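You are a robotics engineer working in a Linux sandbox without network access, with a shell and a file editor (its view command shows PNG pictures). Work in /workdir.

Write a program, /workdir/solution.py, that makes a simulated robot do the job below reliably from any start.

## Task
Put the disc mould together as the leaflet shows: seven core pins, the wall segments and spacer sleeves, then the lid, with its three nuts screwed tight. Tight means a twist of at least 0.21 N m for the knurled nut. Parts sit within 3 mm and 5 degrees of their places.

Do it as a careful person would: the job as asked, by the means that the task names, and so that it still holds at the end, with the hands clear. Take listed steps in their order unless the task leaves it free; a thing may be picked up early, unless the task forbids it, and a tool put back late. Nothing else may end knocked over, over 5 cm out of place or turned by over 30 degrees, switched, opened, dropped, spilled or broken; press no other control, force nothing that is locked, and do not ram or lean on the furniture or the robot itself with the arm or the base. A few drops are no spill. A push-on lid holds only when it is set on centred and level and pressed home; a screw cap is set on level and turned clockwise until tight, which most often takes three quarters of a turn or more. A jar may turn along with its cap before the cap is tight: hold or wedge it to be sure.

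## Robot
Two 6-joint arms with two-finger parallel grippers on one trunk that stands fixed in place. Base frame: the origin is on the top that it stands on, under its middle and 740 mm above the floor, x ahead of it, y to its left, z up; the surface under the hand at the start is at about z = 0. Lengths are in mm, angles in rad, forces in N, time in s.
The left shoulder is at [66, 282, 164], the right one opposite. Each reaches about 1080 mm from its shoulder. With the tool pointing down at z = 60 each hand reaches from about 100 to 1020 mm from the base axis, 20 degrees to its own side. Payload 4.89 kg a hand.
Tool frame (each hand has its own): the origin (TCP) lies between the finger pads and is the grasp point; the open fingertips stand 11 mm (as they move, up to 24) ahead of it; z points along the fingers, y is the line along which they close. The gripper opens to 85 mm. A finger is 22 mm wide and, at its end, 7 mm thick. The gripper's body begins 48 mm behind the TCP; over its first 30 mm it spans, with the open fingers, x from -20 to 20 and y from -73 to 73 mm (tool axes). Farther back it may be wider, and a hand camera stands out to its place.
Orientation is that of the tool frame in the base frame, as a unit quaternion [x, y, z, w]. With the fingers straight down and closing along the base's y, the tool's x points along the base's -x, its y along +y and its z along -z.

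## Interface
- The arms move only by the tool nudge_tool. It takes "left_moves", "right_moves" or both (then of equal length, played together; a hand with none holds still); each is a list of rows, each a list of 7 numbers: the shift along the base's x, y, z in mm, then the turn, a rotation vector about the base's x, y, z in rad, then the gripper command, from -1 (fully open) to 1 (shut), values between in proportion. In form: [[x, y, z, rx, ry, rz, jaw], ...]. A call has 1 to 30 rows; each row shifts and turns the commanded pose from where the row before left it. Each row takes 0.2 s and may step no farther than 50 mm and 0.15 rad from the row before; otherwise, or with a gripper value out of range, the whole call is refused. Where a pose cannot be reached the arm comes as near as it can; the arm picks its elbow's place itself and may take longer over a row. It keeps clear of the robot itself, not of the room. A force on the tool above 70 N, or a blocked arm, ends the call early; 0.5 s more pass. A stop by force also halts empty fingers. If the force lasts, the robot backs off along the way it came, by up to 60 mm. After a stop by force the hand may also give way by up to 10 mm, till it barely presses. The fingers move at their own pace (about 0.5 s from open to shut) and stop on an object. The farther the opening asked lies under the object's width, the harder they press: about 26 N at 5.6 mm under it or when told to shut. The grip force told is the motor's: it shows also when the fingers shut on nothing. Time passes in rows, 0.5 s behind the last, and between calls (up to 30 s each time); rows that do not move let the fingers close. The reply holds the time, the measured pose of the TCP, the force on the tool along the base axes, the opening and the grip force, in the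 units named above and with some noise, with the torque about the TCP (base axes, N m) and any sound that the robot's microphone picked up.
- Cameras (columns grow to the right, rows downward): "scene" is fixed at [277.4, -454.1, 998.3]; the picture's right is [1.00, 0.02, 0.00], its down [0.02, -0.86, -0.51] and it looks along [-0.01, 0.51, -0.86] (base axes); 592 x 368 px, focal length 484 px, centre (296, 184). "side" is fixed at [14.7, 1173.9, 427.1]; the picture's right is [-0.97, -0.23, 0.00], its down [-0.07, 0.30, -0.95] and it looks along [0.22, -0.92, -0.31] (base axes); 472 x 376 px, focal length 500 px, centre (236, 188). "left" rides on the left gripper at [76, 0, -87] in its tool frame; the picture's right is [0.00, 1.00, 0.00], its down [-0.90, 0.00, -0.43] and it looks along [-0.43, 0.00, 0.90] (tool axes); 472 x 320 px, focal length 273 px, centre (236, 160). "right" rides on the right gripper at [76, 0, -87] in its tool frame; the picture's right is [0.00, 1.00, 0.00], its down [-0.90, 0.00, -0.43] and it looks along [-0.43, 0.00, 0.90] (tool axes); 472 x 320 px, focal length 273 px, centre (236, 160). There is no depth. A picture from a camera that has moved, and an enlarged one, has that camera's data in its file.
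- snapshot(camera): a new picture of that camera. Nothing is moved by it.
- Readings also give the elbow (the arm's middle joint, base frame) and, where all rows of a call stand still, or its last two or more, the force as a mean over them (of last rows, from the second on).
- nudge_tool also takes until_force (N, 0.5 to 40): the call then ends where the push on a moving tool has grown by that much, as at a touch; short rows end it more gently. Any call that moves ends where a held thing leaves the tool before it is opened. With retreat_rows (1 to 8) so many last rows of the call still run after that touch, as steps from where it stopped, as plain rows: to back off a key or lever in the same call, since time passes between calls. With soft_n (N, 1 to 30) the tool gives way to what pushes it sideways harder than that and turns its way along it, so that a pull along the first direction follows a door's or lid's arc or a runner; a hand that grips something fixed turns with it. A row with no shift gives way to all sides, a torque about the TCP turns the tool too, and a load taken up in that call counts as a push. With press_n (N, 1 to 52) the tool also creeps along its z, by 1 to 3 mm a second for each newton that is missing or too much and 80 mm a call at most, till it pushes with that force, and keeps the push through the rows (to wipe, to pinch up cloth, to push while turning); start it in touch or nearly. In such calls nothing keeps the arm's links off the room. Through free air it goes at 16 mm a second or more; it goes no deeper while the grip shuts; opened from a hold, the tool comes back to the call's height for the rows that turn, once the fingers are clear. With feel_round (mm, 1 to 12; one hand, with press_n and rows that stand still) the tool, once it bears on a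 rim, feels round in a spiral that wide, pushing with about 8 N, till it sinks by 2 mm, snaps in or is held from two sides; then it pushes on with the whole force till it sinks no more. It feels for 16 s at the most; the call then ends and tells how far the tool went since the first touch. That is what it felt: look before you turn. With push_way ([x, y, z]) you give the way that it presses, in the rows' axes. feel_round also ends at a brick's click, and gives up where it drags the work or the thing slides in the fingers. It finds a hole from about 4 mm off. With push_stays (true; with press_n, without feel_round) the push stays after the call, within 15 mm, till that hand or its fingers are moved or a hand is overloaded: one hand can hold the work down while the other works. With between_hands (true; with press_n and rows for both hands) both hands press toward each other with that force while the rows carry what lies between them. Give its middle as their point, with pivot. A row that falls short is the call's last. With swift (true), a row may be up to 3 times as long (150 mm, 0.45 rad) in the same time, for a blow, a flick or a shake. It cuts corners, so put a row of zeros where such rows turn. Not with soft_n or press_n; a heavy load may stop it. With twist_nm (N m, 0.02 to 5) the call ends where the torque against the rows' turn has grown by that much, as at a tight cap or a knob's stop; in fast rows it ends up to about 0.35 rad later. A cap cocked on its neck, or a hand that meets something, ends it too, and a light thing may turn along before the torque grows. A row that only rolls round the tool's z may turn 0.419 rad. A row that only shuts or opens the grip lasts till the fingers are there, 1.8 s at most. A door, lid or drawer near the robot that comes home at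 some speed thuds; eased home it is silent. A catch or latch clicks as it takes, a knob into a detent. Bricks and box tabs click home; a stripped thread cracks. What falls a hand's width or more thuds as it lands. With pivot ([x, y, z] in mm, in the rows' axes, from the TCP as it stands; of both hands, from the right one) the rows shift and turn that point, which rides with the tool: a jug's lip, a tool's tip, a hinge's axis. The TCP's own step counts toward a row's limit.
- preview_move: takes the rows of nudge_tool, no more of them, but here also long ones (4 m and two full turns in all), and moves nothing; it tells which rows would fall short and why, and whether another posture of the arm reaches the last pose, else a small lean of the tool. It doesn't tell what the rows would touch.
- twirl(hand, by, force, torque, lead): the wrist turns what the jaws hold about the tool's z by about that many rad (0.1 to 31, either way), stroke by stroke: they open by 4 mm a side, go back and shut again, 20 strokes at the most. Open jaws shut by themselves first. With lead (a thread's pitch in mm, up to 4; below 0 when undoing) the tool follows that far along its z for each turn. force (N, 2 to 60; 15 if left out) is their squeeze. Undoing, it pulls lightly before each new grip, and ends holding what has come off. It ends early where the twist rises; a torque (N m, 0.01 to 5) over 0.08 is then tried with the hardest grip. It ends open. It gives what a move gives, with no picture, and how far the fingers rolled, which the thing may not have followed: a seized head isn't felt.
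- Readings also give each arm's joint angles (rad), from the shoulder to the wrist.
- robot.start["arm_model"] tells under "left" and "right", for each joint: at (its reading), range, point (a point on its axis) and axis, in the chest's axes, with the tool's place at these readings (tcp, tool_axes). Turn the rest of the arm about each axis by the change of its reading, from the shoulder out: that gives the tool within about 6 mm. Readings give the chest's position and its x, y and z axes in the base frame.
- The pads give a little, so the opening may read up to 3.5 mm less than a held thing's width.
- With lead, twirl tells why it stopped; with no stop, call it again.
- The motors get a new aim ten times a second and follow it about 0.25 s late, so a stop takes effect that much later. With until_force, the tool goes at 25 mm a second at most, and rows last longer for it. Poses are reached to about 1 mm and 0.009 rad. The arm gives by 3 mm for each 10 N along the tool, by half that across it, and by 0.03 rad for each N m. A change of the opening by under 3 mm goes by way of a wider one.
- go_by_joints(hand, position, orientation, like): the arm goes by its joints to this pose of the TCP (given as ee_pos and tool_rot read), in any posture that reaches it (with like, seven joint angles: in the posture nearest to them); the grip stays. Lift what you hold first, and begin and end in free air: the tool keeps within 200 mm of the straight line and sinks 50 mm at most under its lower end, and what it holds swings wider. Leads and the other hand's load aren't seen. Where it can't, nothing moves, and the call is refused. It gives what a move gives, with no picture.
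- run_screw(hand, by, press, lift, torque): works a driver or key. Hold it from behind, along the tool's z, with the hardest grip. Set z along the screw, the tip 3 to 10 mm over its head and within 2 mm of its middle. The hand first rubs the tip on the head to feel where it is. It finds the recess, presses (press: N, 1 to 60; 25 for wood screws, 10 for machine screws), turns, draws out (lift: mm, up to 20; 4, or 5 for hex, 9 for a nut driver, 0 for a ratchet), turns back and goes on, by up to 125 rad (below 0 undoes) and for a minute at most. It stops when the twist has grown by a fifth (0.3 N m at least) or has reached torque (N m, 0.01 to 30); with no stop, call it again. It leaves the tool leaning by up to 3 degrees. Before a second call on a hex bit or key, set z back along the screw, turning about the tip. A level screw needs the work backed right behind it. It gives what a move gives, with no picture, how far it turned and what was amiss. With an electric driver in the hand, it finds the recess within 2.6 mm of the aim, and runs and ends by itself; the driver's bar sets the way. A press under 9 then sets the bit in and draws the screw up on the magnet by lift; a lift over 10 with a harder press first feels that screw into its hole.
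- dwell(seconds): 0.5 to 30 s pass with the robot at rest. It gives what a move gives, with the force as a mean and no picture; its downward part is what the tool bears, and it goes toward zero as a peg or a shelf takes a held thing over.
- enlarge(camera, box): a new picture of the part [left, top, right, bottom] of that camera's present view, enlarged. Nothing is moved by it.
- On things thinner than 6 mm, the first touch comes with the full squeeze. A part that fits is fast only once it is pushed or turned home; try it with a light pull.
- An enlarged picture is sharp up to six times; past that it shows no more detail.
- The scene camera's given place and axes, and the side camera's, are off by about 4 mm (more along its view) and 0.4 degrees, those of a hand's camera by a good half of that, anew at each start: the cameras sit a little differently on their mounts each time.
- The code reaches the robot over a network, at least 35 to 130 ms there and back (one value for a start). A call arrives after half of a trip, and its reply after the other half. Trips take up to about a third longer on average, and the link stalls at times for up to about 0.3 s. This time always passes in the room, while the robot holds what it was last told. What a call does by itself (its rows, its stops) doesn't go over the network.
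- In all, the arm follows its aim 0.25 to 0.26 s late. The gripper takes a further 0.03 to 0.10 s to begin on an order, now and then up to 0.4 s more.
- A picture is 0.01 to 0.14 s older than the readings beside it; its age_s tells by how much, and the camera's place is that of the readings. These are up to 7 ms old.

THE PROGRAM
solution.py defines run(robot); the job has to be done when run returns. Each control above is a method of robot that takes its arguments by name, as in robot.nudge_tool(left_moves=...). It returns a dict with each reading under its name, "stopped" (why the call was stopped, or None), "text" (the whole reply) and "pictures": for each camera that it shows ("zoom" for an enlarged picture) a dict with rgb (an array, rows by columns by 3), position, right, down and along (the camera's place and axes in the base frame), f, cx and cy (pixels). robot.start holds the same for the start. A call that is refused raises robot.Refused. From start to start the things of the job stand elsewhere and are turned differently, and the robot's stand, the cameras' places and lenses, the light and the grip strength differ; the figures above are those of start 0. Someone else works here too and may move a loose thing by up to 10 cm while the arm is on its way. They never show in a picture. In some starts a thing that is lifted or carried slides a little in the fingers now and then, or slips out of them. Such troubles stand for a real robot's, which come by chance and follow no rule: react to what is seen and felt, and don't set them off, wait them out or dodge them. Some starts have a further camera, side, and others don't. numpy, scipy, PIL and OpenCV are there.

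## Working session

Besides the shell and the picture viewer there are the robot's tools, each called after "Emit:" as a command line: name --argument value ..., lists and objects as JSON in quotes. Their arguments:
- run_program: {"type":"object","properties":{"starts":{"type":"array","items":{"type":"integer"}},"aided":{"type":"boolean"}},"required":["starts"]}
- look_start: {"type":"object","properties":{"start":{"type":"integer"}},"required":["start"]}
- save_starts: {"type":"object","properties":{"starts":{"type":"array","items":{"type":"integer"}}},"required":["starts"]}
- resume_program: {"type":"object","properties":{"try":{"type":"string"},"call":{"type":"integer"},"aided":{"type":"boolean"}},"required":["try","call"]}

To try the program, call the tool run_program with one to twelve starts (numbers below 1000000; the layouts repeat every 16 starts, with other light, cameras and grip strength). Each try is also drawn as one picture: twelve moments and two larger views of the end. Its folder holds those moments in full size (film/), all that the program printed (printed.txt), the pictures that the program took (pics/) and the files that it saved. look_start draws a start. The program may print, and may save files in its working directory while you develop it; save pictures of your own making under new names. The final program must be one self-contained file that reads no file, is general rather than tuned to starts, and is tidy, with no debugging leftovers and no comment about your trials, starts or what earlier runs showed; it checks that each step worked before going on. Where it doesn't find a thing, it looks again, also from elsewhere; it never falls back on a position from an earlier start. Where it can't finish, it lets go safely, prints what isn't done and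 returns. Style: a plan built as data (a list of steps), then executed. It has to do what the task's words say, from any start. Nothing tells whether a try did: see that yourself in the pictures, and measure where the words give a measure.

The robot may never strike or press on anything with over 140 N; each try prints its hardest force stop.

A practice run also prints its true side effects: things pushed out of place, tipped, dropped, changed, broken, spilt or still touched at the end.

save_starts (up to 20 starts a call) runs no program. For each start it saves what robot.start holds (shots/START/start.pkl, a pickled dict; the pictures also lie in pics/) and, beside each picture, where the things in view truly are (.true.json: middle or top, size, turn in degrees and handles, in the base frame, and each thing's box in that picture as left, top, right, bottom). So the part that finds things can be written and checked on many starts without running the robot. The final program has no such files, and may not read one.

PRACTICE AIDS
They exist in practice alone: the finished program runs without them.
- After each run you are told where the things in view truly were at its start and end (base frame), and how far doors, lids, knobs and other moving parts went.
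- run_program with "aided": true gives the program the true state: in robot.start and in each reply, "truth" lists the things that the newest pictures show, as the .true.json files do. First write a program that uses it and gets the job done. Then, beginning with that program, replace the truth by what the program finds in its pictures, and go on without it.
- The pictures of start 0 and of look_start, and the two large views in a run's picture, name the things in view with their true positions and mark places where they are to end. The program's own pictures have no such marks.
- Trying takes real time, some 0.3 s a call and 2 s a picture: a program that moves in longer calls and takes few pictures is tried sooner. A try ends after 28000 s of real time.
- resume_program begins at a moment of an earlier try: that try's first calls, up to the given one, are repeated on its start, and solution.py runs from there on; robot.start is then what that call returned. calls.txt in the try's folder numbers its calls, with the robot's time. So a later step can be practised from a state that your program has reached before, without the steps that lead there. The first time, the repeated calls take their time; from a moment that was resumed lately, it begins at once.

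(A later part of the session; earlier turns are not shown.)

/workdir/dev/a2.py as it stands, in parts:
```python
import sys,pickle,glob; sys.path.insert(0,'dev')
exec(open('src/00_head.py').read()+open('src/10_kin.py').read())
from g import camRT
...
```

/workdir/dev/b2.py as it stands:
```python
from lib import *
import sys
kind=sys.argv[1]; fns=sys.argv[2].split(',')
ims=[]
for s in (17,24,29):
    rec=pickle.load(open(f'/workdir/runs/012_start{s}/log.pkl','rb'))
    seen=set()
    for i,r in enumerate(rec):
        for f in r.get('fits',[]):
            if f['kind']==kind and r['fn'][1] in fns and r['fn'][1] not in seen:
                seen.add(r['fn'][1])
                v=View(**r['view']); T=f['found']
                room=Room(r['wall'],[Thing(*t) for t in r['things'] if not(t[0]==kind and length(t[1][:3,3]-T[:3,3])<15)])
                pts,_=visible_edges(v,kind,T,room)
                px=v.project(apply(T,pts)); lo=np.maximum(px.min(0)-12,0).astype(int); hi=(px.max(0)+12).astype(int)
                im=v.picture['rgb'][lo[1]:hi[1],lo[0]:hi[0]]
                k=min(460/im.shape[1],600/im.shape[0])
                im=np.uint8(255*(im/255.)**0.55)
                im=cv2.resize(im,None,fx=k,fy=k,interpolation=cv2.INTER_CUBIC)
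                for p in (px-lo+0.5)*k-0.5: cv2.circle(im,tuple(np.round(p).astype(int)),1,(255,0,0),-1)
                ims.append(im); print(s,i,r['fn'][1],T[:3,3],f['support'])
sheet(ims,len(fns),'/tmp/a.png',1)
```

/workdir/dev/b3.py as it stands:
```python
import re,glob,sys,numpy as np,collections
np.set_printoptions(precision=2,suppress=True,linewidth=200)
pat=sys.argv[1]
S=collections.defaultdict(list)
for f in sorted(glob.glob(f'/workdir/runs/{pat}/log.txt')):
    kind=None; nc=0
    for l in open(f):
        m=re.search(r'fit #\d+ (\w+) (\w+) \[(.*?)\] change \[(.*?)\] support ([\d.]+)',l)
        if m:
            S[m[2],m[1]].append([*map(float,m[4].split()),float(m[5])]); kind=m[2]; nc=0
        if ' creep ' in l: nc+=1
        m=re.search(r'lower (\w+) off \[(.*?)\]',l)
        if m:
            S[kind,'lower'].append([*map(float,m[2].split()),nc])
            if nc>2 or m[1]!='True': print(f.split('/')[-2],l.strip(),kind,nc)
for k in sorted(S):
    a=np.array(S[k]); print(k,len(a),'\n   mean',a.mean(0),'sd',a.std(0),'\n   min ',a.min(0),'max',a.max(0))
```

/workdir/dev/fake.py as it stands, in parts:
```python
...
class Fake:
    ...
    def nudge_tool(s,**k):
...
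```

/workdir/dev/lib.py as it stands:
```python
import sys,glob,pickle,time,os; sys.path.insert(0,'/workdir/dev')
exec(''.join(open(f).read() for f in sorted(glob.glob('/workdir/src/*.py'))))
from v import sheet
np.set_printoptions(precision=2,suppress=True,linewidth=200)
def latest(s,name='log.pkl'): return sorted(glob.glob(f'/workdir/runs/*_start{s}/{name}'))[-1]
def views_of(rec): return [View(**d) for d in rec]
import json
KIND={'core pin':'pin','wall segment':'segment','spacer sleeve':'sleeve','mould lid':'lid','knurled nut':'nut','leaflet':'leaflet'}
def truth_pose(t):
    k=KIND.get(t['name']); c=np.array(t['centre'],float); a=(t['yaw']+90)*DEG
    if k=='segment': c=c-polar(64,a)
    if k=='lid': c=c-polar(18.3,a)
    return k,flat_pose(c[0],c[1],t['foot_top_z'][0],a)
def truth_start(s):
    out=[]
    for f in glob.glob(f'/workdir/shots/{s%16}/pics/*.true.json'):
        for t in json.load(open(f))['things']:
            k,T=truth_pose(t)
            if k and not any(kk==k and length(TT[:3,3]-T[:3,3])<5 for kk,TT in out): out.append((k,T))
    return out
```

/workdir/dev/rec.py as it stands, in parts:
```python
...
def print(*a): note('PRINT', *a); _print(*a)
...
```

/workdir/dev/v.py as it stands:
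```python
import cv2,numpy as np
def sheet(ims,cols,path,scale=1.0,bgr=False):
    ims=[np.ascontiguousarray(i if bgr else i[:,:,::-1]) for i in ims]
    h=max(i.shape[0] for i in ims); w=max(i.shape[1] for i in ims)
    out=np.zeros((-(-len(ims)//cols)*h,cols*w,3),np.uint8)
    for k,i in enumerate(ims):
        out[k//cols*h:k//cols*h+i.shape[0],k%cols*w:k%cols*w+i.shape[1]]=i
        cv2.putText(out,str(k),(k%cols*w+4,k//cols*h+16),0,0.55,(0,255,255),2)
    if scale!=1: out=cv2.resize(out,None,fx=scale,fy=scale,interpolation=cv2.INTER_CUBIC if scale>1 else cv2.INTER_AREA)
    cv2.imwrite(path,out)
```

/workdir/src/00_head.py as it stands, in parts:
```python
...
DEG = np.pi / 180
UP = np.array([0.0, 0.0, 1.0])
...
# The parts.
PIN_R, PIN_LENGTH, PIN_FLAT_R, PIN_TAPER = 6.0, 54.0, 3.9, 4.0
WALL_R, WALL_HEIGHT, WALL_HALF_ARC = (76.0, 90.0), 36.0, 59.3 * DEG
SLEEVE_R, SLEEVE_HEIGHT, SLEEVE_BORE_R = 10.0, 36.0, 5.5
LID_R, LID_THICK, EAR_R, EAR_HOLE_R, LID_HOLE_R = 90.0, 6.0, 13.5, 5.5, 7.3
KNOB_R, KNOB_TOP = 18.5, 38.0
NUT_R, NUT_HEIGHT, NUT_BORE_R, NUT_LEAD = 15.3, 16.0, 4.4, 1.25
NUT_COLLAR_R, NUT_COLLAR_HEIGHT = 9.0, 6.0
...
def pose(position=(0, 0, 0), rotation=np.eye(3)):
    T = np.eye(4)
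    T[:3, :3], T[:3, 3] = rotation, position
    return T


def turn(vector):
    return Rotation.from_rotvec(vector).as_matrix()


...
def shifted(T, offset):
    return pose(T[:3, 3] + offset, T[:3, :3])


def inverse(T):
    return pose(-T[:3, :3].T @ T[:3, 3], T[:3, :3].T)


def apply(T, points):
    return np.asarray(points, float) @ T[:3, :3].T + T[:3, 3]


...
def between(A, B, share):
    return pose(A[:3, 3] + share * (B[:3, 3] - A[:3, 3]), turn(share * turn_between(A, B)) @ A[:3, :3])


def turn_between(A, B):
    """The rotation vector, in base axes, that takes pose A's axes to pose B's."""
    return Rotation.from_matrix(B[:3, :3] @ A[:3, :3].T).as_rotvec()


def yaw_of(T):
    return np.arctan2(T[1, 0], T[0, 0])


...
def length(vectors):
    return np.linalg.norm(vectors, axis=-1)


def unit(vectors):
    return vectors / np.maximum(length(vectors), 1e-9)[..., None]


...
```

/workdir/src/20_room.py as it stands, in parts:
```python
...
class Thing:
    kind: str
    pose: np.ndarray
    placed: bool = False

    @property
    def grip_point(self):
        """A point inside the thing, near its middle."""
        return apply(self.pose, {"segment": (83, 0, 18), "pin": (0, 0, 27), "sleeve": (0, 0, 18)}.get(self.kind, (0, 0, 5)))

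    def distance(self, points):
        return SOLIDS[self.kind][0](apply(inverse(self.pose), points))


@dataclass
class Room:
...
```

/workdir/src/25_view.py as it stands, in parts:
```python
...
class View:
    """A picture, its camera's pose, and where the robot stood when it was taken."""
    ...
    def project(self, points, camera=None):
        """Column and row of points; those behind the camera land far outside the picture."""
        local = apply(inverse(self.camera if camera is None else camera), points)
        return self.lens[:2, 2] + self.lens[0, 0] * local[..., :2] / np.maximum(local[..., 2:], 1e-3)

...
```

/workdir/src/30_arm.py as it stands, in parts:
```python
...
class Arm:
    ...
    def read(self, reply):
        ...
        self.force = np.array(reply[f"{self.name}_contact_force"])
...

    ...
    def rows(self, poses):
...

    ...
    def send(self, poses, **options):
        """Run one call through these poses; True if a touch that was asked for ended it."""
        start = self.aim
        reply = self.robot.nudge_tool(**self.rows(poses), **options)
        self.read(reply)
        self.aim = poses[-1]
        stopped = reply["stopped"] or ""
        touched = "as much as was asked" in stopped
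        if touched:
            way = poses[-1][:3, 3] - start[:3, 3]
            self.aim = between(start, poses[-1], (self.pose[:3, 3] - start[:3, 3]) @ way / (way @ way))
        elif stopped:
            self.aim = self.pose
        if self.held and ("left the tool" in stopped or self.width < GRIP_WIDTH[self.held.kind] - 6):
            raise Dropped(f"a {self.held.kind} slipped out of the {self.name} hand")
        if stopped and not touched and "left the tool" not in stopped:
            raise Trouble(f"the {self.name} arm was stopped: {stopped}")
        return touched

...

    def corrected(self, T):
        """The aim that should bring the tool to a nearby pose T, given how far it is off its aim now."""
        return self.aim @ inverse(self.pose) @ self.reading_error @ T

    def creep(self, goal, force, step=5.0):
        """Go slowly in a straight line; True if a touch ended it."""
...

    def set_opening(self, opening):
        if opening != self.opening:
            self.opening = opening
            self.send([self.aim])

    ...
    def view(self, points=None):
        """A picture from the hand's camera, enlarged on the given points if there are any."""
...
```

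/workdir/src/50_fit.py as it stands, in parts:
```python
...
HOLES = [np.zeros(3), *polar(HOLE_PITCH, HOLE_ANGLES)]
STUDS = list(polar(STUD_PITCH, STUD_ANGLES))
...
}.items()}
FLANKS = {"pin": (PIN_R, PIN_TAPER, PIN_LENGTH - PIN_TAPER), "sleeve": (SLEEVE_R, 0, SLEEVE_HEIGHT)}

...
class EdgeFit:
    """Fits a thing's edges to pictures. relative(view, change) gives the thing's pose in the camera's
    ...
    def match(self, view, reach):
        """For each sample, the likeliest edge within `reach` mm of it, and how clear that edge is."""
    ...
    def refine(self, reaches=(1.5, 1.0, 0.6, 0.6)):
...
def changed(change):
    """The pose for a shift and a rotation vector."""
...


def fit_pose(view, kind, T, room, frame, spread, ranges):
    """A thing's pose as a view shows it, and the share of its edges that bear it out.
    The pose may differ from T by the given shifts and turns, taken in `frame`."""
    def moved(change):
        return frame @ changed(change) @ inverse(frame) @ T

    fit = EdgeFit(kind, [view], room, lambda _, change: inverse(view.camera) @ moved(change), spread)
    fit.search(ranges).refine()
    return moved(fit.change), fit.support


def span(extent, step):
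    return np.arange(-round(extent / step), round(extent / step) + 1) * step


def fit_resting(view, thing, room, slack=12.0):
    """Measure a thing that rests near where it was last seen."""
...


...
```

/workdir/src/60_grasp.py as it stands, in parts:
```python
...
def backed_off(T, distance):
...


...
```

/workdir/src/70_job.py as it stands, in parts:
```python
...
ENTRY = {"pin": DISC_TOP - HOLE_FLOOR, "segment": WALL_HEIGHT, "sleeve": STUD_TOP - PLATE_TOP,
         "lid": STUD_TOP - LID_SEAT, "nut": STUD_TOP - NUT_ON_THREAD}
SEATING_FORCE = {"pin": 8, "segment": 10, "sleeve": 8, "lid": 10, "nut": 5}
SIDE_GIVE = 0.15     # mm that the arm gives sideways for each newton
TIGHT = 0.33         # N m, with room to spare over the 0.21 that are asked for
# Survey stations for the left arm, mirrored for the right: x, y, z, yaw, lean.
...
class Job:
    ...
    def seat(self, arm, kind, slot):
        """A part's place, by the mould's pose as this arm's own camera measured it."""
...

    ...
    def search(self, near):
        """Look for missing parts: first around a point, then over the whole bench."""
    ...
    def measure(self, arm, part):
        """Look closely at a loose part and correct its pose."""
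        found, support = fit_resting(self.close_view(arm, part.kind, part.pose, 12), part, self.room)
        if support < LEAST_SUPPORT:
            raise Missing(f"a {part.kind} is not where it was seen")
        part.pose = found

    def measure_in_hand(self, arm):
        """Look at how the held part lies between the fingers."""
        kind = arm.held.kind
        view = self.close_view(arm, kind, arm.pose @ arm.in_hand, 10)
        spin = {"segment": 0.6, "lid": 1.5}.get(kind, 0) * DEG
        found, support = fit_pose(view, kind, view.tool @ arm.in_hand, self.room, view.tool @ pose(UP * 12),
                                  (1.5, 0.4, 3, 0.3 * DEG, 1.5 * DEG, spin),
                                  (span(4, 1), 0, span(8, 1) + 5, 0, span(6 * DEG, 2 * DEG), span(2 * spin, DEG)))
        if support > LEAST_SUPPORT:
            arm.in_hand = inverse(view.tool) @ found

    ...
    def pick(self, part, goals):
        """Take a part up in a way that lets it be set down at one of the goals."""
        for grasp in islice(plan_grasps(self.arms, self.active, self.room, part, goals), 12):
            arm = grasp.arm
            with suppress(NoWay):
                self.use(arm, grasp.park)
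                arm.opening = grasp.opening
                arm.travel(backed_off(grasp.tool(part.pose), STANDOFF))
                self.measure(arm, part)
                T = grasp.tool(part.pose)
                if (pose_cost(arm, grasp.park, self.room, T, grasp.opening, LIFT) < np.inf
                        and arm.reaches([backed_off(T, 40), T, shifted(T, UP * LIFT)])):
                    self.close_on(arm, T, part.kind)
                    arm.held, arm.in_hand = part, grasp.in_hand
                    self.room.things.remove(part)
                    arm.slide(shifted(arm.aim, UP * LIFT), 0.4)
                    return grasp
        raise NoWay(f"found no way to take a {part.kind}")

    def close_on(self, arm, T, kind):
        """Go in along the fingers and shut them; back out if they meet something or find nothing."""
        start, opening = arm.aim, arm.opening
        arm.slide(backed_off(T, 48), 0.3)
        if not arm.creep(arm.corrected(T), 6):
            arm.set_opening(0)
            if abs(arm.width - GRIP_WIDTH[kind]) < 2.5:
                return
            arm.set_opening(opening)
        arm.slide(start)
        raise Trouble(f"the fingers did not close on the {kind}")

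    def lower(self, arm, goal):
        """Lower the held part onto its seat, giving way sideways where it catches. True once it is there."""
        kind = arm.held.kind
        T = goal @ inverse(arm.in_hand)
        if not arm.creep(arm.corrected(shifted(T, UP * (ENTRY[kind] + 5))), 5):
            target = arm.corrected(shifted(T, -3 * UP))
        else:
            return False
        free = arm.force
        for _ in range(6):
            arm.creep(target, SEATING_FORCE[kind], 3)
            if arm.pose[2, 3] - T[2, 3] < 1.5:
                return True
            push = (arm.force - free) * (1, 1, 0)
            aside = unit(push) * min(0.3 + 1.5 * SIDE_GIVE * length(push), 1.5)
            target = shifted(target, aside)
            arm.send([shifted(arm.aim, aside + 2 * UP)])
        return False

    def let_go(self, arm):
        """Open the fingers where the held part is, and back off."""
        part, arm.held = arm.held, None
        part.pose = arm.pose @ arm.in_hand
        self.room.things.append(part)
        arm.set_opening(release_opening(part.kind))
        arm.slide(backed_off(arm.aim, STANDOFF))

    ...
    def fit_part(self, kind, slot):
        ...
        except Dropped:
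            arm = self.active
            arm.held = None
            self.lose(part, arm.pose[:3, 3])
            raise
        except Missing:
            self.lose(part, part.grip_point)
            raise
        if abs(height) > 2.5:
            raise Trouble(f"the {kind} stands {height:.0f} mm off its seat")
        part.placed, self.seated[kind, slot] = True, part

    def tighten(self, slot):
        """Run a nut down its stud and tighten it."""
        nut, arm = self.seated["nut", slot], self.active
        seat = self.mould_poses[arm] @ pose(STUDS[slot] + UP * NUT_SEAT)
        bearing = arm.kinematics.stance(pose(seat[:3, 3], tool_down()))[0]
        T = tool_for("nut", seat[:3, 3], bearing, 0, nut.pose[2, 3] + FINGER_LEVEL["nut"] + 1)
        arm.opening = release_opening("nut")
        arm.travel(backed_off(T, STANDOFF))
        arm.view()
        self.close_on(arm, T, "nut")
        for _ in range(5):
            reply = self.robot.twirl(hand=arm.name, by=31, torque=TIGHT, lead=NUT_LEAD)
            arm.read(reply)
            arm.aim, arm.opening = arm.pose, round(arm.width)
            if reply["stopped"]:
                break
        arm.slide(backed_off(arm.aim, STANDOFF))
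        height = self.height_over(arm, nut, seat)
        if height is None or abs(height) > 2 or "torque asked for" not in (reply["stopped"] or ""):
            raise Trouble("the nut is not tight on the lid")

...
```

```bash
cd /workdir; grep -E "creep|==" runs/012_start29/log.txt | cut -c1-130 | sed -n 3,50p; python - <<'E'
import sys; sys.path.insert(0,'/workdir/dev')
from lib import *
rec=pickle.load(open('/workdir/runs/012_start29/log.pkl','rb'))
for i in (42,43,47):
    r=rec[i]; print(i,r['t'],[(t['name'][:4],t['centre'],t['yaw']) for t in r['truth'] if t['name'][:4]=='wall'])
print([(k,T[:3,3],apply(T,(64,0,0)),yaw_of(T)/DEG-90) for k,T in truth_start(29) if k=='segment'])
E
```

```text
 158.1   76 == fit pin 1
 180.9   82 creep right free at [252.9 -88.3  60.8] pose-aim [-1.7  -0.58  1.2 ] F [1.  0.4 0.3]
 191.2   88 creep right free at [380.2  99.4  85.2] pose-aim [-0.38  1.71  1.83] F [-0.4 -0.2 -0.9]
 194.2   89 creep right touch at [378.5  97.7  59.8] pose-aim [-1.22  0.78  0.02] F [-3.3  1.5  1.6]
 196.2   91 creep right touch at [378.3  97.9  59.9] pose-aim [-0.45  0.49  0.  ] F [-1.3  0.1  0.1]
 198.3   93 creep right touch at [378.2  98.3  59.8] pose-aim [-0.02  0.77 -0.01] F [-0.3  0.5  0.7]
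 200.5   95 creep right touch at [378.   98.3  59.7] pose-aim [-0.25  0.34 -0.  ] F [-0.2  0.4  0.6]
 202.7   97 creep right touch at [378.3  98.2  59.6] pose-aim [-0.07 -0.15  0.  ] F [-0.6  0.8  0.7]
 204.7   99 creep right touch at [378.2  98.1  59.8] pose-aim [-0.05 -0.76  0.01] F [-0.6  0.1  1.3]
 211.8  105 creep right free at [380.8 100.1  86.8] pose-aim [ 1.69 -0.11  1.12] F [0.3 0.3 0.4]
 214.7  106 creep right touch at [378.3  98.5  59.9] pose-aim [ 1.01 -0.64 -0.04] F [-0.4 -2.6  1.4]
 216.8  108 creep right touch at [378.3  98.7  59.6] pose-aim [ 1.36  0.57 -0.09] F [0.9 0.3 1.4]
 219.7  111 == fit pin 2
 229.1  117 creep right free at [ 254.4 -124.    62.8] pose-aim [0.83 1.09 0.18] F [0.9 0.  0.1]
 240.0  123 creep right free at [411.1 120.   87. ] pose-aim [-1.06  1.57 -0.02] F [-0.8 -0.2  0.3]
 242.9  124 creep right touch at [413.2 118.9  62.2] pose-aim [-0.72  0.76 -0.06] F [-0.8 -0.4  0.6]
 245.1  126 creep right touch at [412.9 118.7  62.1] pose-aim [-1.12  0.92 -0.06] F [-1.2  0.7  0.8]
 247.3  128 creep right touch at [413.2 118.9  61.9] pose-aim [-0.69  0.66 -0.03] F [-0.5  1.2  1.1]
 250.2  131 == fit pin 3
 259.9  137 creep right free at [ 255.8 -162.6   62.8] pose-aim [-0.42  0.7   1.15] F [-0.4  0.3  0. ]
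 270.9  143 creep right free at [379.7 139.5  89.3] pose-aim [-0.75  1.42  0.27] F [-0.2 -0.4  0.3]
 274.0  144 creep right touch at [379.7 139.   61.8] pose-aim [-1.17  1.28 -0.04] F [ 0.9 -0.9  0.3]
 276.9  147 == fit pin 4
 286.5  153 creep right free at [ 252.3 -199.9   61.1] pose-aim [-2.52  2.26 -0.71] F [-0.9 -0.1 -0.5]
 297.5  159 creep right free at [347.1 120.1  87.3] pose-aim [-1.6   3.39  0.14] F [ 0.2  0.1 -0.2]
 300.6  160 creep right touch at [346.2 117.9  59.7] pose-aim [-2.24  2.2  -0.06] F [0.5 0.1 1.6]
 303.5  163 == fit pin 5
 314.1  169 creep right free at [ 255.  -237.4   62.8] pose-aim [-2.5   2.65  0.22] F [ 0.7 -0.2 -0.4]
 324.1  175 creep right free at [346.   84.4  88.7] pose-aim [-2.46  4.42  0.45] F [ 0.1  0.3 -0.6]
 327.2  176 creep right touch at [347.1  81.6  61.8] pose-aim [-3.21  3.5  -0.48] F [ 0.2 -0.3  1.2]
 330.0  179 == fit pin 6
 340.5  185 creep right free at [ 254.4 -276.6   60.3] pose-aim [-1.85  2.9  -2.18] F [-0.3  0.6 -0.4]
 350.6  191 creep right free at [380.2  61.5  87.8] pose-aim [-2.18  3.89  0.17] F [-0.5 -0.8 -0.3]
 353.4  192 creep right touch at [380.   61.8  59.6] pose-aim [-2.37  3.4   0.1 ] F [-1.  -0.1  1.9]
 356.4  195 == fit pin 7
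 368.0  201 creep right free at [ 253.7 -313.7   62.3] pose-aim [-1.92  4.03  0.15] F [ 0.9 -0.1 -0.7]
 379.5  207 creep right free at [414.9  81.6  86.5] pose-aim [-0.92  3.77  0.37] F [ 1.  -0.6 -1. ]
 382.5  208 creep right touch at [412.7  81.2  61. ] pose-aim [-1.49  3.82  0.03] F [0.3 0.4 0.2]
 385.4  211 == fit segment 1
 395.9  217 creep right touch at [ 342.2 -151.8   58.9] pose-aim [ 0.26  4.14 -0.41] F [0.  0.2 1.9]
 427.2  236 creep right free at [ 506.3 -132.6   41. ] pose-aim [-1.9   3.59 -1.87] F [ 0.4 -0.2  0. ]
 436.6  242 creep right free at [460.9  79.3  96.4] pose-aim [-1.59  4.16 -0.43] F [ 0.6  0.7 -2.6]
 440.5  243 creep right touch at [460.6  80.6  55.4] pose-aim [-1.7   4.45  0.12] F [ 0.4 -0.1 -1.8]
 443.4  246 == fit segment 2
 456.8  252 creep right free at [ 430.2 -148.6   43.5] pose-aim [-0.72  4.57  0.01] F [ 0.3 -0.1 -0.4]
 468.4  258 creep right free at [320.8 157.4  98.3] pose-aim [-1.3   4.91 -0.4 ] F [ 0.  -0.3 -2.1]
 472.3  259 creep right touch at [321.8 157.9  57.3] pose-aim [-1.2   4.84  0.04] F [-2.3  0.3 -2.5]
 475.2  262 == fit segment 3
42 391.6 [('wall', [324.0, -134.0, 18.0], -87.0), ('wall', [413.0, -171.0, 18.0], -90.0), ('wall', [493.0, -110.0, 18.0], -96.0)]
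43 401.1 [('wall', [312.0, -202.0, 18.0], -86.0), ('wall', [413.0, -171.0, 18.0], -90.0), ('wall', [493.0, -110.0, 18.0], -96.0)]
47 422.7 [('wall', [312.0, -202.0, 18.0], -86.0), ('wall', [413.0, -171.0, 18.0], -90.0), ('wall', [493.0, -110.0, 18.0], -96.0)]
[('segment', array([ 260.09, -137.35,    0.  ]), array([ 324., -134.,    0.]), np.float64(-87.0)), ('segment', array([ 350., -171.,    0.]), array([ 414., -171.,    0.]), np.float64(-90.0)), ('segment', array([ 429.35, -103.31,    0.  ]), array([ 493., -110.,    0.]), np.float64(-96.0))]
```

```bash
cd /workdir/dev; python b2.py lid measure,measure_in_hand,height_over
```

```text
17 68 measure [399.21 172.74   0.  ] 0.5305238358015564
17 69 measure_in_hand [328.72 -47.23  87.22] 0.6236683356214254
17 70 height_over [330.23 -49.41  49.3 ] 0.7184596323072054
24 59 measure [408.31 158.78   0.  ] 0.4387435834447276
24 60 measure_in_hand [379.11 -99.81  86.8 ] 0.6401571058528568
24 61 height_over [380.33 -99.78  49.43] 0.6895645309480266
29 65 measure [334.46 441.53   0.  ] 0.4767929011955888
29 66 measure_in_hand [383.29 100.48  90.44] 0.8231122172342629
29 67 height_over [380.98 100.21  49.31] 0.7486690011482542
```

View /tmp/a.png

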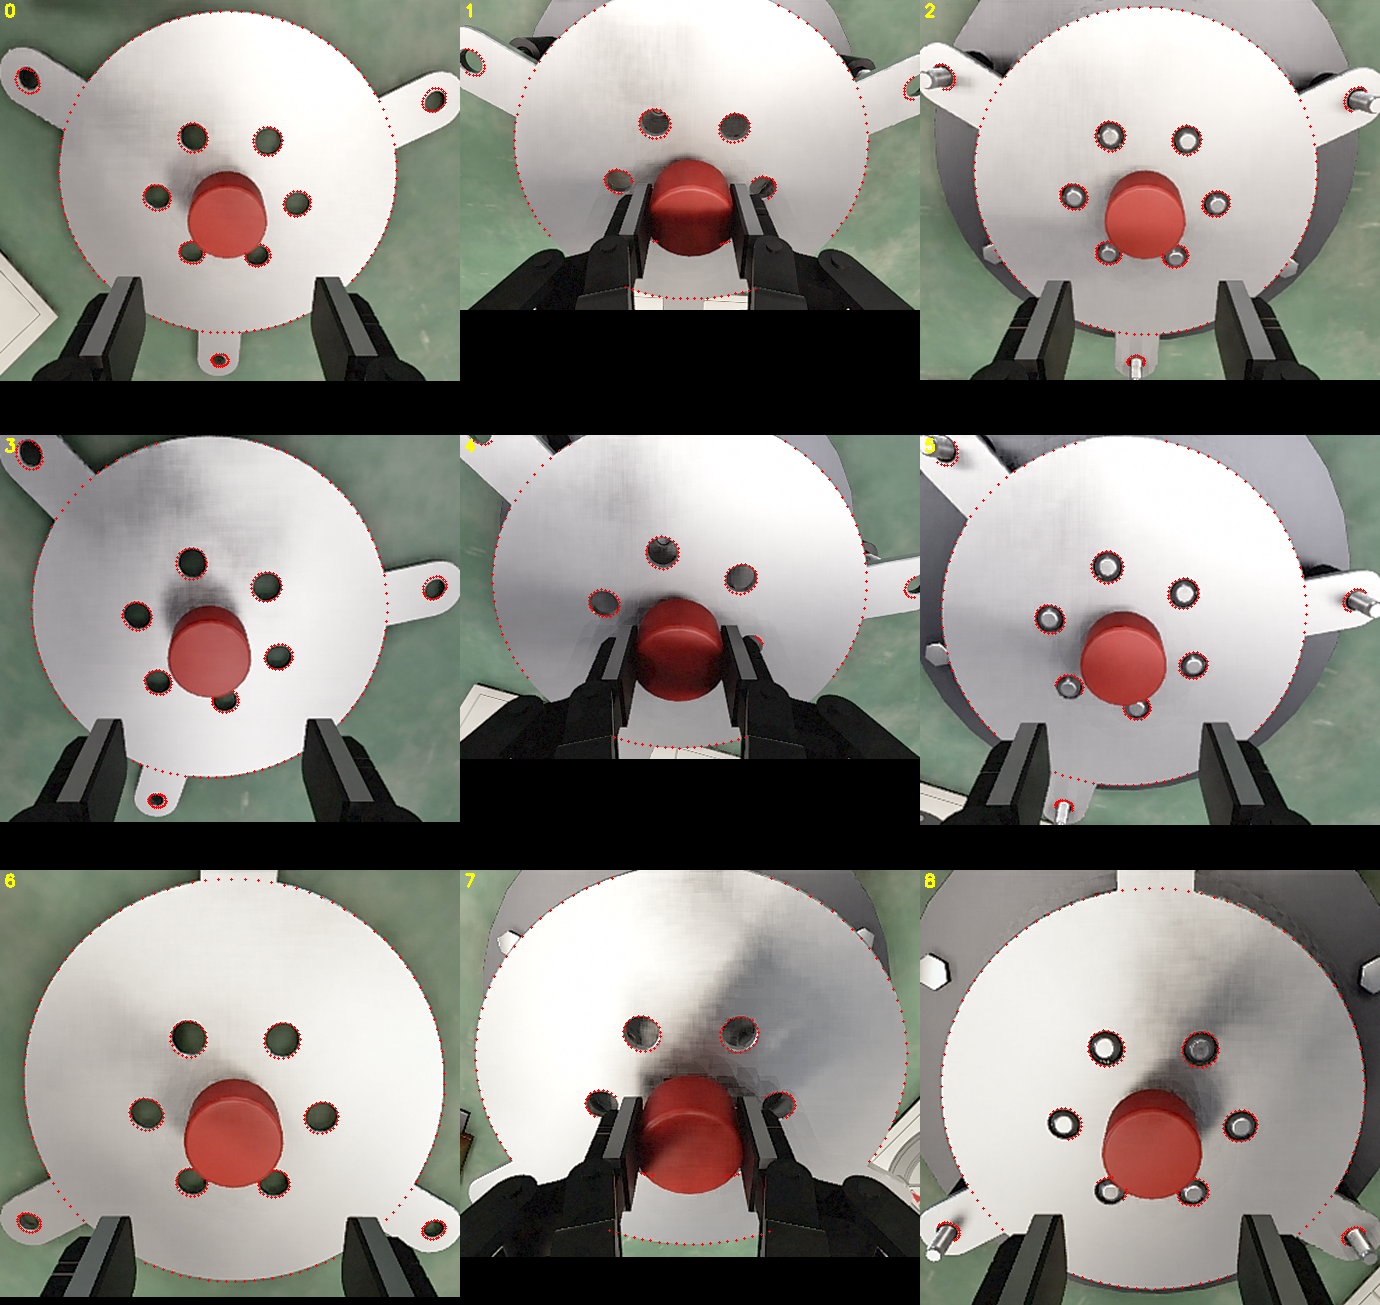

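```bash
cd /workdir; cat > dev/b5.py <<'E'
from lib import *
import collections
from multiprocessing import Pool
def group(kind,p):
    if kind in('lid','mould'):
        for nm,cs in(('hole',HOLES),('ear',STUDS)):
            for c in cs:
                d=p[:2]-c[:2]
                if length(d)<9: return nm,np.r_[unit(d),0]
        return 'rim',np.r_[unit(p[:2]),0]
    r=np.hypot(*p[:2])
    if kind=='segment' and abs(abs(np.arctan2(p[1],p[0]))-WALL_HALF_ARC)<1e-4: return 'end',np.cross(UP,unit(p*(1,1,0)))*np.sign(p[1])
    if kind in FLANKS and 4.5<p[2]<FLANKS[kind][2]-1.2 and abs(r-FLANKS[kind][0])<1e-3: return 'flank',np.r_[unit(p[:2]),0]
    return f'r{r:.1f}z{p[2]:.1f}',np.r_[unit(p[:2]),0]
def work(s):
    out=collections.defaultdict(list)
    rec=pickle.load(open(f'/workdir/runs/012_start{s}/log.pkl','rb'))
    for i,r in enumerate(rec):
        for f in r.get('fits',[]):
            kind=f['kind']
            if r['fn'][1]=='measure' and f['support']>0.4 and (abs(f['found'][2,3])<.01 or abs(f['found'][2,3]-5)<.01):
                v=View(**r['view']); T=f['found']
                room=Room(r['wall'],[Thing(*t) for t in r['things'] if not(t[0]==kind and length(t[1][:3,3]-T[:3,3])<15)])
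                T,sup=fit_resting(v,Thing(kind,T),room,3)
                fit=EdgeFit(kind,[v],room,lambda _,c:inverse(v.camera)@T,[1])
                pts,found,normals,scale,clear=fit.match(v,1.2)
                g=collections.defaultdict(list)
                for p,q,n,c in zip(pts,found,normals,clear):
                    nm,d=group(kind,p)
                    p0=v.project(apply(T,p)); sl=(v.project(apply(T,p+0.1*d))-p0)@n/0.1
                    if c>0.5: g[nm].append((q-p0)@n/sl)
                for nm in g: out[kind,nm].append(np.median(g[nm]))
                out[kind,'support'].append(sup)
    return out
A=collections.defaultdict(list)
for o in Pool(8).map(work,(0,17,18,19,20,22,24,25,28,29)):
    for k in o: A[k]+=o[k]
for k in sorted(A): print(k,len(A[k]),np.round([np.median(A[k]),np.std(A[k]),np.min(A[k])],2))
E
nproc; cd dev; time python b5.py; python b2.py nut measure,measure_in_hand,height_over
```

```text
2
('lid', 'ear') 3 [-0.44  0.15 -0.69]
('lid', 'hole') 3 [-0.51  0.08 -0.52]
('lid', 'rim') 3 [-0.37  0.12 -0.43]
('lid', 'support') 3 [0.48 0.01 0.46]
('nut', 'r15.0z16.0') 10 [-0.13  0.07 -0.3 ]
('nut', 'r15.0z6.0') 10 [-0.    0.05 -0.06]
('nut', 'r4.4z16.0') 10 [0.18 0.06 0.06]
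('nut', 'support') 10 [0.83 0.03 0.75]
('pin', 'flank') 70 [-0.09  0.05 -0.18]
('pin', 'r3.9z54.0') 70 [-0.03  0.06 -0.28]
('pin', 'support') 70 [0.92 0.03 0.85]
('segment', 'end') 31 [ 0.    0.08 -0.05]
('segment', 'r76.0z36.0') 31 [-0.12  0.1  -0.42]
('segment', 'r90.0z36.0') 31 [ 0.12  0.16 -0.06]
('segment', 'support') 31 [0.86 0.07 0.74]
('sleeve', 'flank') 17 [-0.21  0.09 -0.36]
('sleeve', 'r10.0z0.0') 17 [-0.06  0.07 -0.21]
('sleeve', 'r10.0z2.8') 17 [ 0.03  0.23 -0.33]
('sleeve', 'r10.0z36.0') 17 [-0.25  0.08 -0.34]
('sleeve', 'r5.5z36.0') 17 [-0.12  0.04 -0.27]
('sleeve', 'support') 17 [0.9  0.04 0.79]
17 71 measure [110.97 -63.87   0.  ] 0.8149281965308948
17 72 measure_in_hand [442.42 -47.16  83.37] 0.8606098531729911
17 73 height_over [443.67 -48.99  62.79] 0.8945372557628667
24 62 measure [137.36 -11.55   0.  ] 0.8280755088664506
24 63 measure_in_hand [492.65 -99.25  88.75] 0.836688663709395
24 64 height_over [492.86 -99.49  62.62] 0.8797254486112371
29 68 measure [416.76 260.44   0.  ] 0.8434796661433438
29 69 measure_in_hand [495.53 101.56  88.01] 0.8554981145481926
29 70 height_over [493.62 100.9   63.4 ] 0.8872072705376636
real	0m9.574s
user	0m15.450s
sys	0m2.133s
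```

View /tmp/a.png

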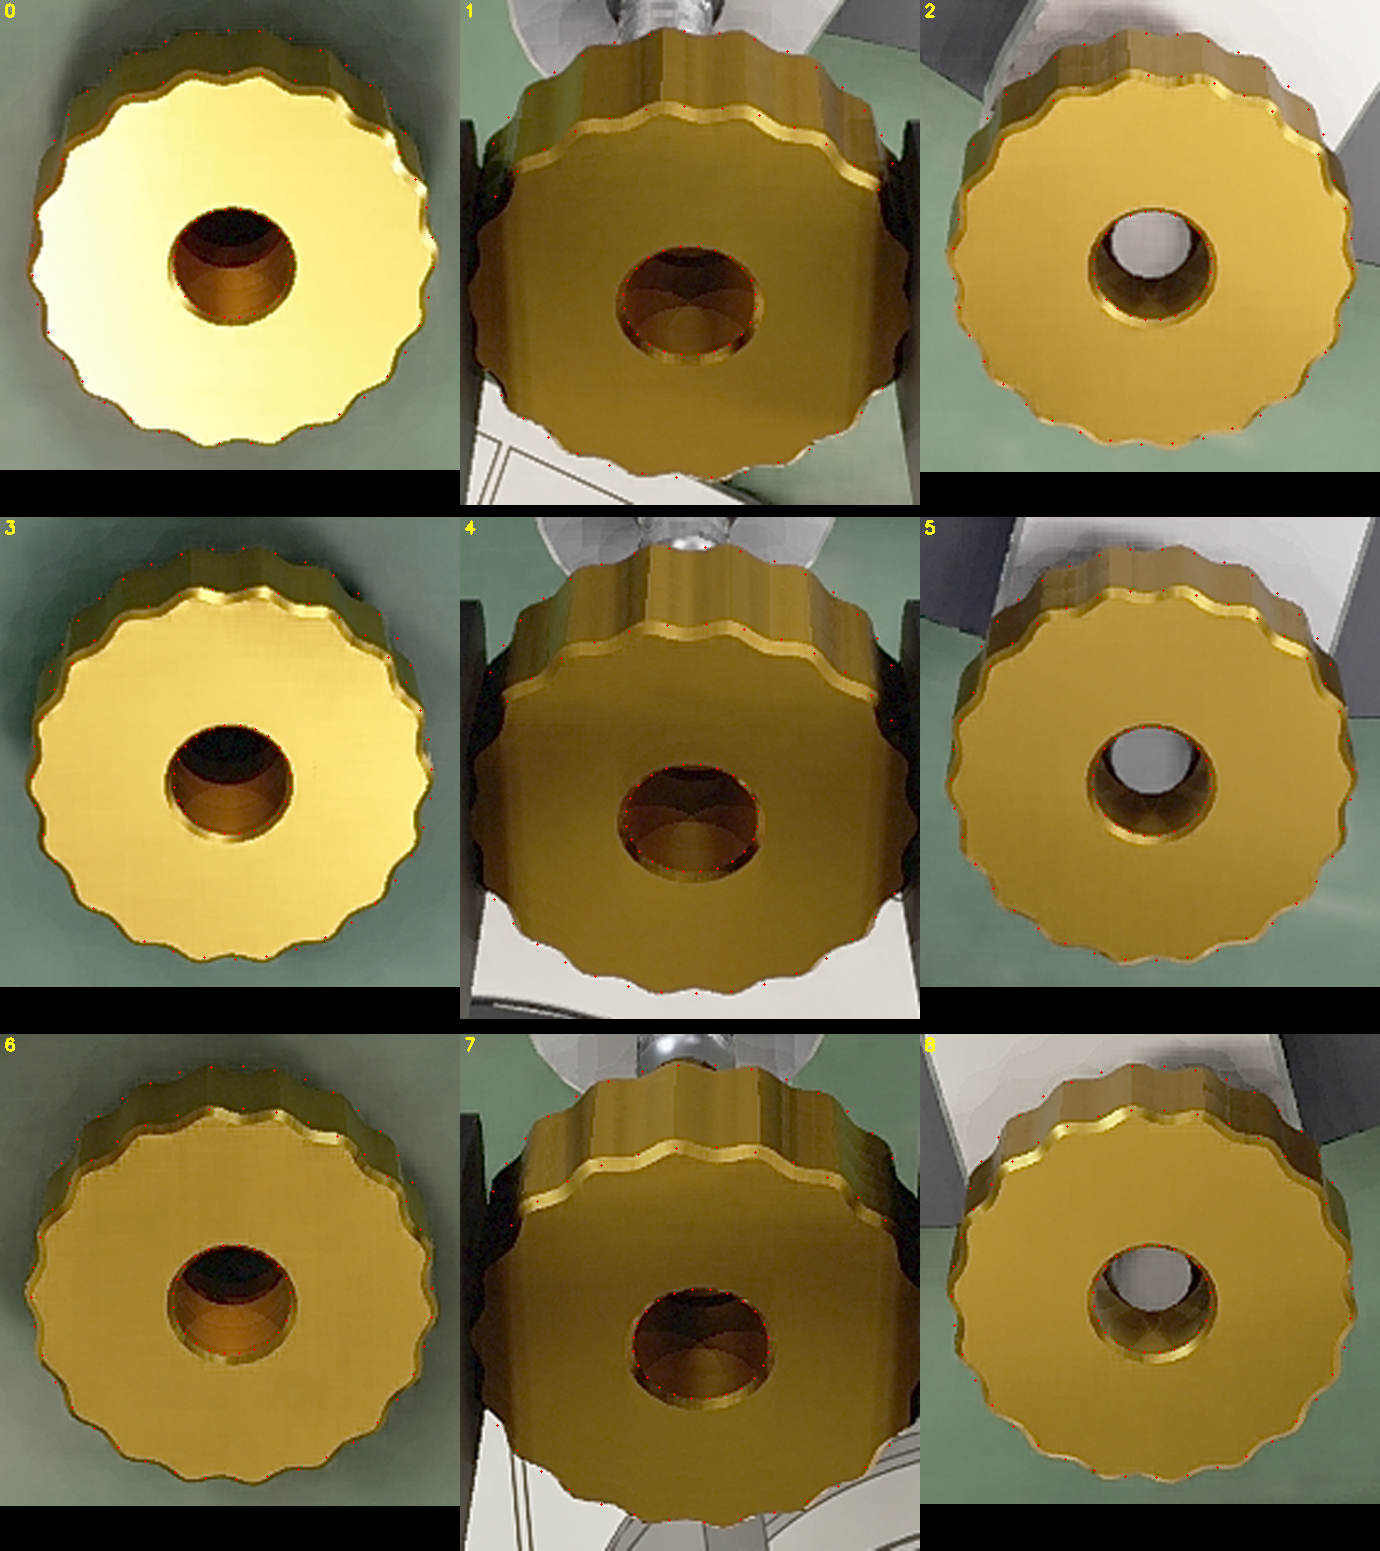

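```bash
cd /workdir
python - <<'E'
import re
def sub(f,a,b):
    s=open(f).read(); assert s.count(a)==1,(f,a,s.count(a)); open(f,'w').write(s.replace(a,b))
H='src/00_head.py'
sub(H,"PIN_R, PIN_LENGTH, PIN_FLAT_R, PIN_TAPER = 6.0, 54.0, 3.9, 4.0","PIN_R, PIN_LENGTH, PIN_FLAT_R, PIN_TAPER = 5.9, 54.0, 3.9, 4.0")
sub(H,"SLEEVE_R, SLEEVE_HEIGHT, SLEEVE_BORE_R = 10.0, 36.0, 5.5","SLEEVE_R, SLEEVE_HEIGHT, SLEEVE_BORE_R = 9.8, 36.0, 5.4")
sub(H,"LID_HOLE_R = 90.0, 6.0, 13.5, 5.5, 7.3","LID_HOLE_R = 89.7, 6.0, 13.5, 5.1, 6.8")
sub(H,"NUT_LEAD = 15.3, 16.0, 4.4, 1.25","NUT_LEAD = 15.3, 16.0, 4.6, 1.25")
F='src/50_fit.py'
sub(F,'''    The pose may differ from T by the given shifts and turns, taken in `frame`."""
    def moved(change):
        return frame @ changed(change) @ inverse(frame) @ T

    fit = EdgeFit(kind, [view], room, lambda _, change: inverse(view.camera) @ moved(change), spread)
    fit.search(ranges).refine()
''','''    The pose may differ from T by the given shifts and turns, taken in `frame`."""
    sight = unit(Thing(kind, T).grip_point - view.camera[:3, 3])

    def moved(change):
        return frame @ changed(change) @ inverse(frame) @ T

    def relative(_, change):
        return inverse(view.camera) @ shifted(moved(change), change[6] * sight)

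    fit = EdgeFit(kind, [view], room, relative, (*spread, DEPTH_DOUBT.get(kind, 0.5)))
    fit.search((*ranges, 0)).refine()
''')
sub(F,'''FLANKS = {''','''# A small part's apparent size tells its distance to about this many mm only.
DEPTH_DOUBT = {"pin": 3.0, "sleeve": 3.0, "nut": 2.0}
FLANKS = {''')
A='src/30_arm.py'
sub(A,'''        start = self.aim
        reply = self.robot.nudge_tool(**self.rows(poses), **options)
        self.read(reply)
        self.aim = poses[-1]
        stopped = reply["stopped"] or ""
        touched = "as much as was asked" in stopped
        if touched:
            way = poses[-1][:3, 3] - start[:3, 3]
            self.aim = between(start, poses[-1], (self.pose[:3, 3] - start[:3, 3]) @ way / (way @ way))
        elif stopped:
            self.aim = self.pose
''','''        reply = self.robot.nudge_tool(**self.rows(poses), **options)
        self.read(reply)
        stopped = reply["stopped"] or ""
        self.aim = self.pose if stopped or "press_n" in options else poses[-1]
        touched = "as much as was asked" in stopped or "feel_round" in options
''')
sub(A,'''    def set_opening(self''','''    def feel_in(self, force):
        """Feel round for the opening under the held part, and press the part down into it."""
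        self.send([self.aim] * 2, press_n=force, feel_round=5, push_way=[0, 0, -1])

    def set_opening(self''')
sub(A,'''    def corrected(self, T):
        """The aim that should bring the tool to a nearby pose T, given how far it is off its aim now."""
        return self.aim @ inverse(self.pose) @ self.reading_error @ T
''','''    @property
    def tool(self):
        """The tool's measured pose, in the terms of the last picture."""
        return inverse(self.reading_error) @ self.pose

    def corrected(self, T):
        """The aim that should bring the tool to a nearby pose T, given how far it is off its aim now."""
        return self.aim @ inverse(self.tool) @ T
''')
J='src/70_job.py'
sub(J,'''(1.5, 0.4, 3, 0.3 * DEG, 1.5 * DEG, spin),''','''(0.8, 0.4, 2, 0.3 * DEG, tip, spin),''')
sub(J,'''        spin = {"segment": 0.6, "lid": 1.5}.get(kind, 0) * DEG
''','''        tip, spin = np.array({"segment": (2, 0.6), "lid": (1.5, 1.5)}.get(kind, (0.7, 0))) * DEG
''')
sub(J,'''                    arm.held, arm.in_hand = part, grasp.in_hand
''','''                    miss = inverse(arm.tool) @ T
                    miss = pose(miss[:3, 3] * (1, 0, 1), turn(turn_between(np.eye(4), miss) * (0, 1, 0)))
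                    arm.held, arm.in_hand = part, miss @ grasp.in_hand
''')
sub(J,'''        if not arm.creep(arm.corrected(T), 6):
''','''        if not any(arm.creep(arm.corrected(backed_off(T, gap)), 6) for gap in (20, 0)):
''')
s=open(J).read()
a=s.index('    def lower(self'); b=s.index('    def let_go(')
s=s[:a]+'''    def lower(self, arm, goal):
        """Lower the held part onto its seat, feeling for the way in where it catches. True once it is there."""
        kind = arm.held.kind
        T = goal @ inverse(arm.in_hand)
        if not any(arm.creep(arm.corrected(shifted(T, UP * (ENTRY[kind] + gap))), 5) for gap in (9, 6, 3)):
            arm.creep(arm.corrected(shifted(T, -3 * UP)), SEATING_FORCE[kind], 3)
        if arm.tool[2, 3] - T[2, 3] > SEATED:
            arm.feel_in(SEATING_FORCE[kind])
        return arm.tool[2, 3] - T[2, 3] < SEATED

'''+s[b:]
s=s.replace('''SIDE_GIVE = 0.15     # mm that the arm gives sideways for each newton
''','''SEATED = 3.0         # a part that seems no higher than this over its seat is on it
''')
s=s.replace("part.pose = arm.pose @ arm.in_hand","part.pose = arm.tool @ arm.in_hand")
s=s.replace('''        part.pose = found
        return found[2, 3] - seat[2, 3]''','''        height = found[2, 3] - seat[2, 3]
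        part.pose = found if height > SEATED else seat
        return height''')
s=s.replace("if abs(height) > 2.5:","if height > SEATED:").replace("height is None or abs(height) > 2 or","height is None or height > SEATED or")
open(J,'w').write(s)
E
cat > dev/b6.py <<'E'
from lib import *
import collections
from multiprocessing import Pool
def work(s):
    out=collections.defaultdict(list)
    rec=pickle.load(open(f'/workdir/runs/012_start{s}/log.pkl','rb'))
    for i,r in enumerate(rec):
        for f in r.get('fits',[]):
            kind=f['kind']; fn=r['fn'][1]
            if fn in('measure','height_over','measure_in_hand'):
                v=View(**r['view']); T=f['T']
                room=Room(r['wall'],[Thing(*t) for t in r['things'] if not(t[0]==kind and length(t[1][:3,3]-T[:3,3])<15)])
                if fn=='measure': F,sup=fit_resting(v,Thing(kind,T),room)
                elif fn=='height_over':
                    loose = kind in ("segment", "lid")
                    F,sup=fit_pose(v,kind,T,room,T,(0.5, 0.5, 12, *[0.5 * DEG * loose] * 3),(span(1, 1), span(1, 1), span(14, 1) + 10, 0, 0, 0))
                else:
                    tip, spin = np.array({"segment": (2, 0.6), "lid": (1.5, 1.5)}.get(kind, (0.7, 0))) * DEG
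                    F,sup=fit_pose(v,kind,T,room,f['frame'],(0.8, 0.4, 2, 0.3 * DEG, tip, spin),(span(4, 1), 0, span(8, 1) + 5, 0, span(6 * DEG, 2 * DEG), span(2 * spin, DEG)))
                D=inverse(f['frame'])@F@inverse(T)@f['frame']
                if sup>.4: out[kind,fn].append(np.r_[D[:3,3],turn_between(np.eye(4),D)/DEG,sup])
                else: print(s,i,kind,fn,sup)
    return out
A=collections.defaultdict(list)
for o in Pool(2).map(work,(0,17,18,19,20,22,24,25,28,29)):
    for k in o: A[k]+=o[k]
for k in sorted(A):
    a=np.array(A[k]); print(k,len(a),'\n   mean',a.mean(0),'sd',a.std(0),'\n   min ',a.min(0),'max',a.max(0))
E
cd dev; time python b6.py
```

```text
('lid', 'height_over') 3 
   mean [-0.08 -0.26  0.02  0.06 -0.06 -0.05  0.87] sd [0.29 0.18 0.14 0.05 0.05 0.2  0.01] 
   min  [-0.49 -0.39 -0.17  0.01 -0.09 -0.33  0.86] max [ 0.16 -0.    0.17  0.12  0.02  0.11  0.89]
('lid', 'measure') 3 
   mean [ 0.42  0.42  0.    0.    0.   -0.36  0.84] sd [0.43 0.86 0.   0.   0.   0.81 0.03] 
   min  [ 0.06 -0.5   0.    0.    0.   -1.37  0.81] max [1.02 1.57 0.   0.   0.   0.6  0.87]
('lid', 'measure_in_hand') 3 
   mean [ 0.19  0.04  0.29 -0.22 -0.19  0.27  0.83] sd [1.12 0.12 1.29 0.13 0.14 0.3  0.02] 
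   min  [-1.39 -0.12 -1.41 -0.35 -0.34  0.    0.81] max [ 1.06  0.18  1.7  -0.04 -0.    0.7   0.87]
('nut', 'height_over') 19 
   mean [-0.12  0.03 -0.8   0.    0.    0.    0.87] sd [0.17 0.19 0.82 0.   0.   0.   0.03] 
   min  [-0.39 -0.37 -2.08  0.    0.   -0.    0.77] max [0.2  0.36 0.71 0.   0.   0.   0.92]
('nut', 'measure') 10 
   mean [-1.22 -0.64  0.    0.    0.    0.    0.84] sd [1.48 0.69 0.   0.   0.   0.   0.03] 
   min  [-3.58 -2.15  0.    0.    0.    0.    0.76] max [0.66 0.47 0.   0.   0.   0.   0.88]
('nut', 'measure_in_hand') 10 
   mean [-0.04 -0.02  0.21  0.05  0.4   0.    0.85] sd [0.4  0.24 1.3  0.06 0.52 0.   0.04] 
   min  [-0.85 -0.38 -1.62 -0.1  -0.22 -0.    0.76] max [0.62 0.44 3.19 0.12 1.67 0.   0.9 ]
('pin', 'height_over') 72 
   mean [ 0.09  0.14 -0.33  0.    0.   -0.    0.92] sd [0.21 0.24 1.35 0.   0.   0.   0.02] 
   min  [-0.32 -0.54 -3.18  0.    0.   -0.    0.85] max [0.51 0.59 3.83 0.   0.   0.   0.97]
('pin', 'measure') 74 
   mean [-0.97 -0.56 -0.    0.    0.    0.    0.91] sd [1.42 0.99 0.   0.   0.   0.   0.03] 
   min  [-3.52 -3.3  -0.    0.    0.    0.    0.78] max [1.29 1.58 0.   0.   0.   0.   0.96]
('pin', 'measure_in_hand') 78 
   mean [ 0.08  0.05 -0.18 -0.02  0.14  0.    0.89] sd [0.34 0.23 1.12 0.22 0.28 0.   0.04] 
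   min  [-1.22 -0.37 -4.2  -0.61 -0.44 -0.    0.74] max [0.95 0.41 2.45 0.49 1.08 0.   0.95]
('segment', 'height_over') 27 
   mean [ 0.06  0.19 -0.08 -0.01 -0.03  0.02  0.87] sd [0.3  0.3  1.04 0.32 0.19 0.56 0.07] 
   min  [-0.63 -0.39 -1.9  -0.48 -0.5  -1.35  0.72] max [0.59 0.81 2.39 0.8  0.25 0.94 0.97]
('segment', 'measure') 31 
   mean [ 0.08 -0.13 -0.    0.    0.    0.08  0.88] sd [1.16 1.58 0.   0.   0.   1.24 0.07] 
   min  [-2.29 -5.01 -0.    0.    0.   -2.67  0.73] max [2.73 3.61 0.   0.   0.   3.36 0.99]
('segment', 'measure_in_hand') 28 
   mean [ 0.1   0.15  0.04  0.02  0.3  -0.05  0.78] sd [0.61 0.48 0.98 0.19 1.4  0.54 0.08] 
   min  [-1.49 -0.97 -1.63 -0.27 -4.01 -1.45  0.64] max [1.1  1.03 2.57 0.48 3.4  1.31 0.9 ]
('sleeve', 'height_over') 30 
   mean [ 0.03  0.22 -0.77  0.    0.   -0.    0.9 ] sd [0.59 0.66 1.12 0.   0.   0.   0.04] 
   min  [-2.2  -0.79 -2.6   0.    0.   -0.    0.8 ] max [1.04 1.65 2.22 0.   0.   0.   0.96]
('sleeve', 'measure') 32 
   mean [-0.43 -0.33 -0.    0.    0.    0.    0.91] sd [1.21 0.96 0.   0.   0.   0.   0.03] 
   min  [-3.83 -3.11 -0.    0.    0.    0.    0.84] max [2.61 1.3  0.   0.   0.   0.   0.96]
('sleeve', 'measure_in_hand') 36 
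   mean [-0.08  0.05 -0.24 -0.02  0.11 -0.    0.74] sd [0.34 0.19 1.18 0.15 0.54 0.   0.13] 
   min  [-1.   -0.35 -3.88 -0.31 -0.87 -0.    0.55] max [0.54 0.36 2.45 0.38 1.04 0.   0.96]
real	0m35.911s
user	1m4.289s
sys	0m5.323s
```

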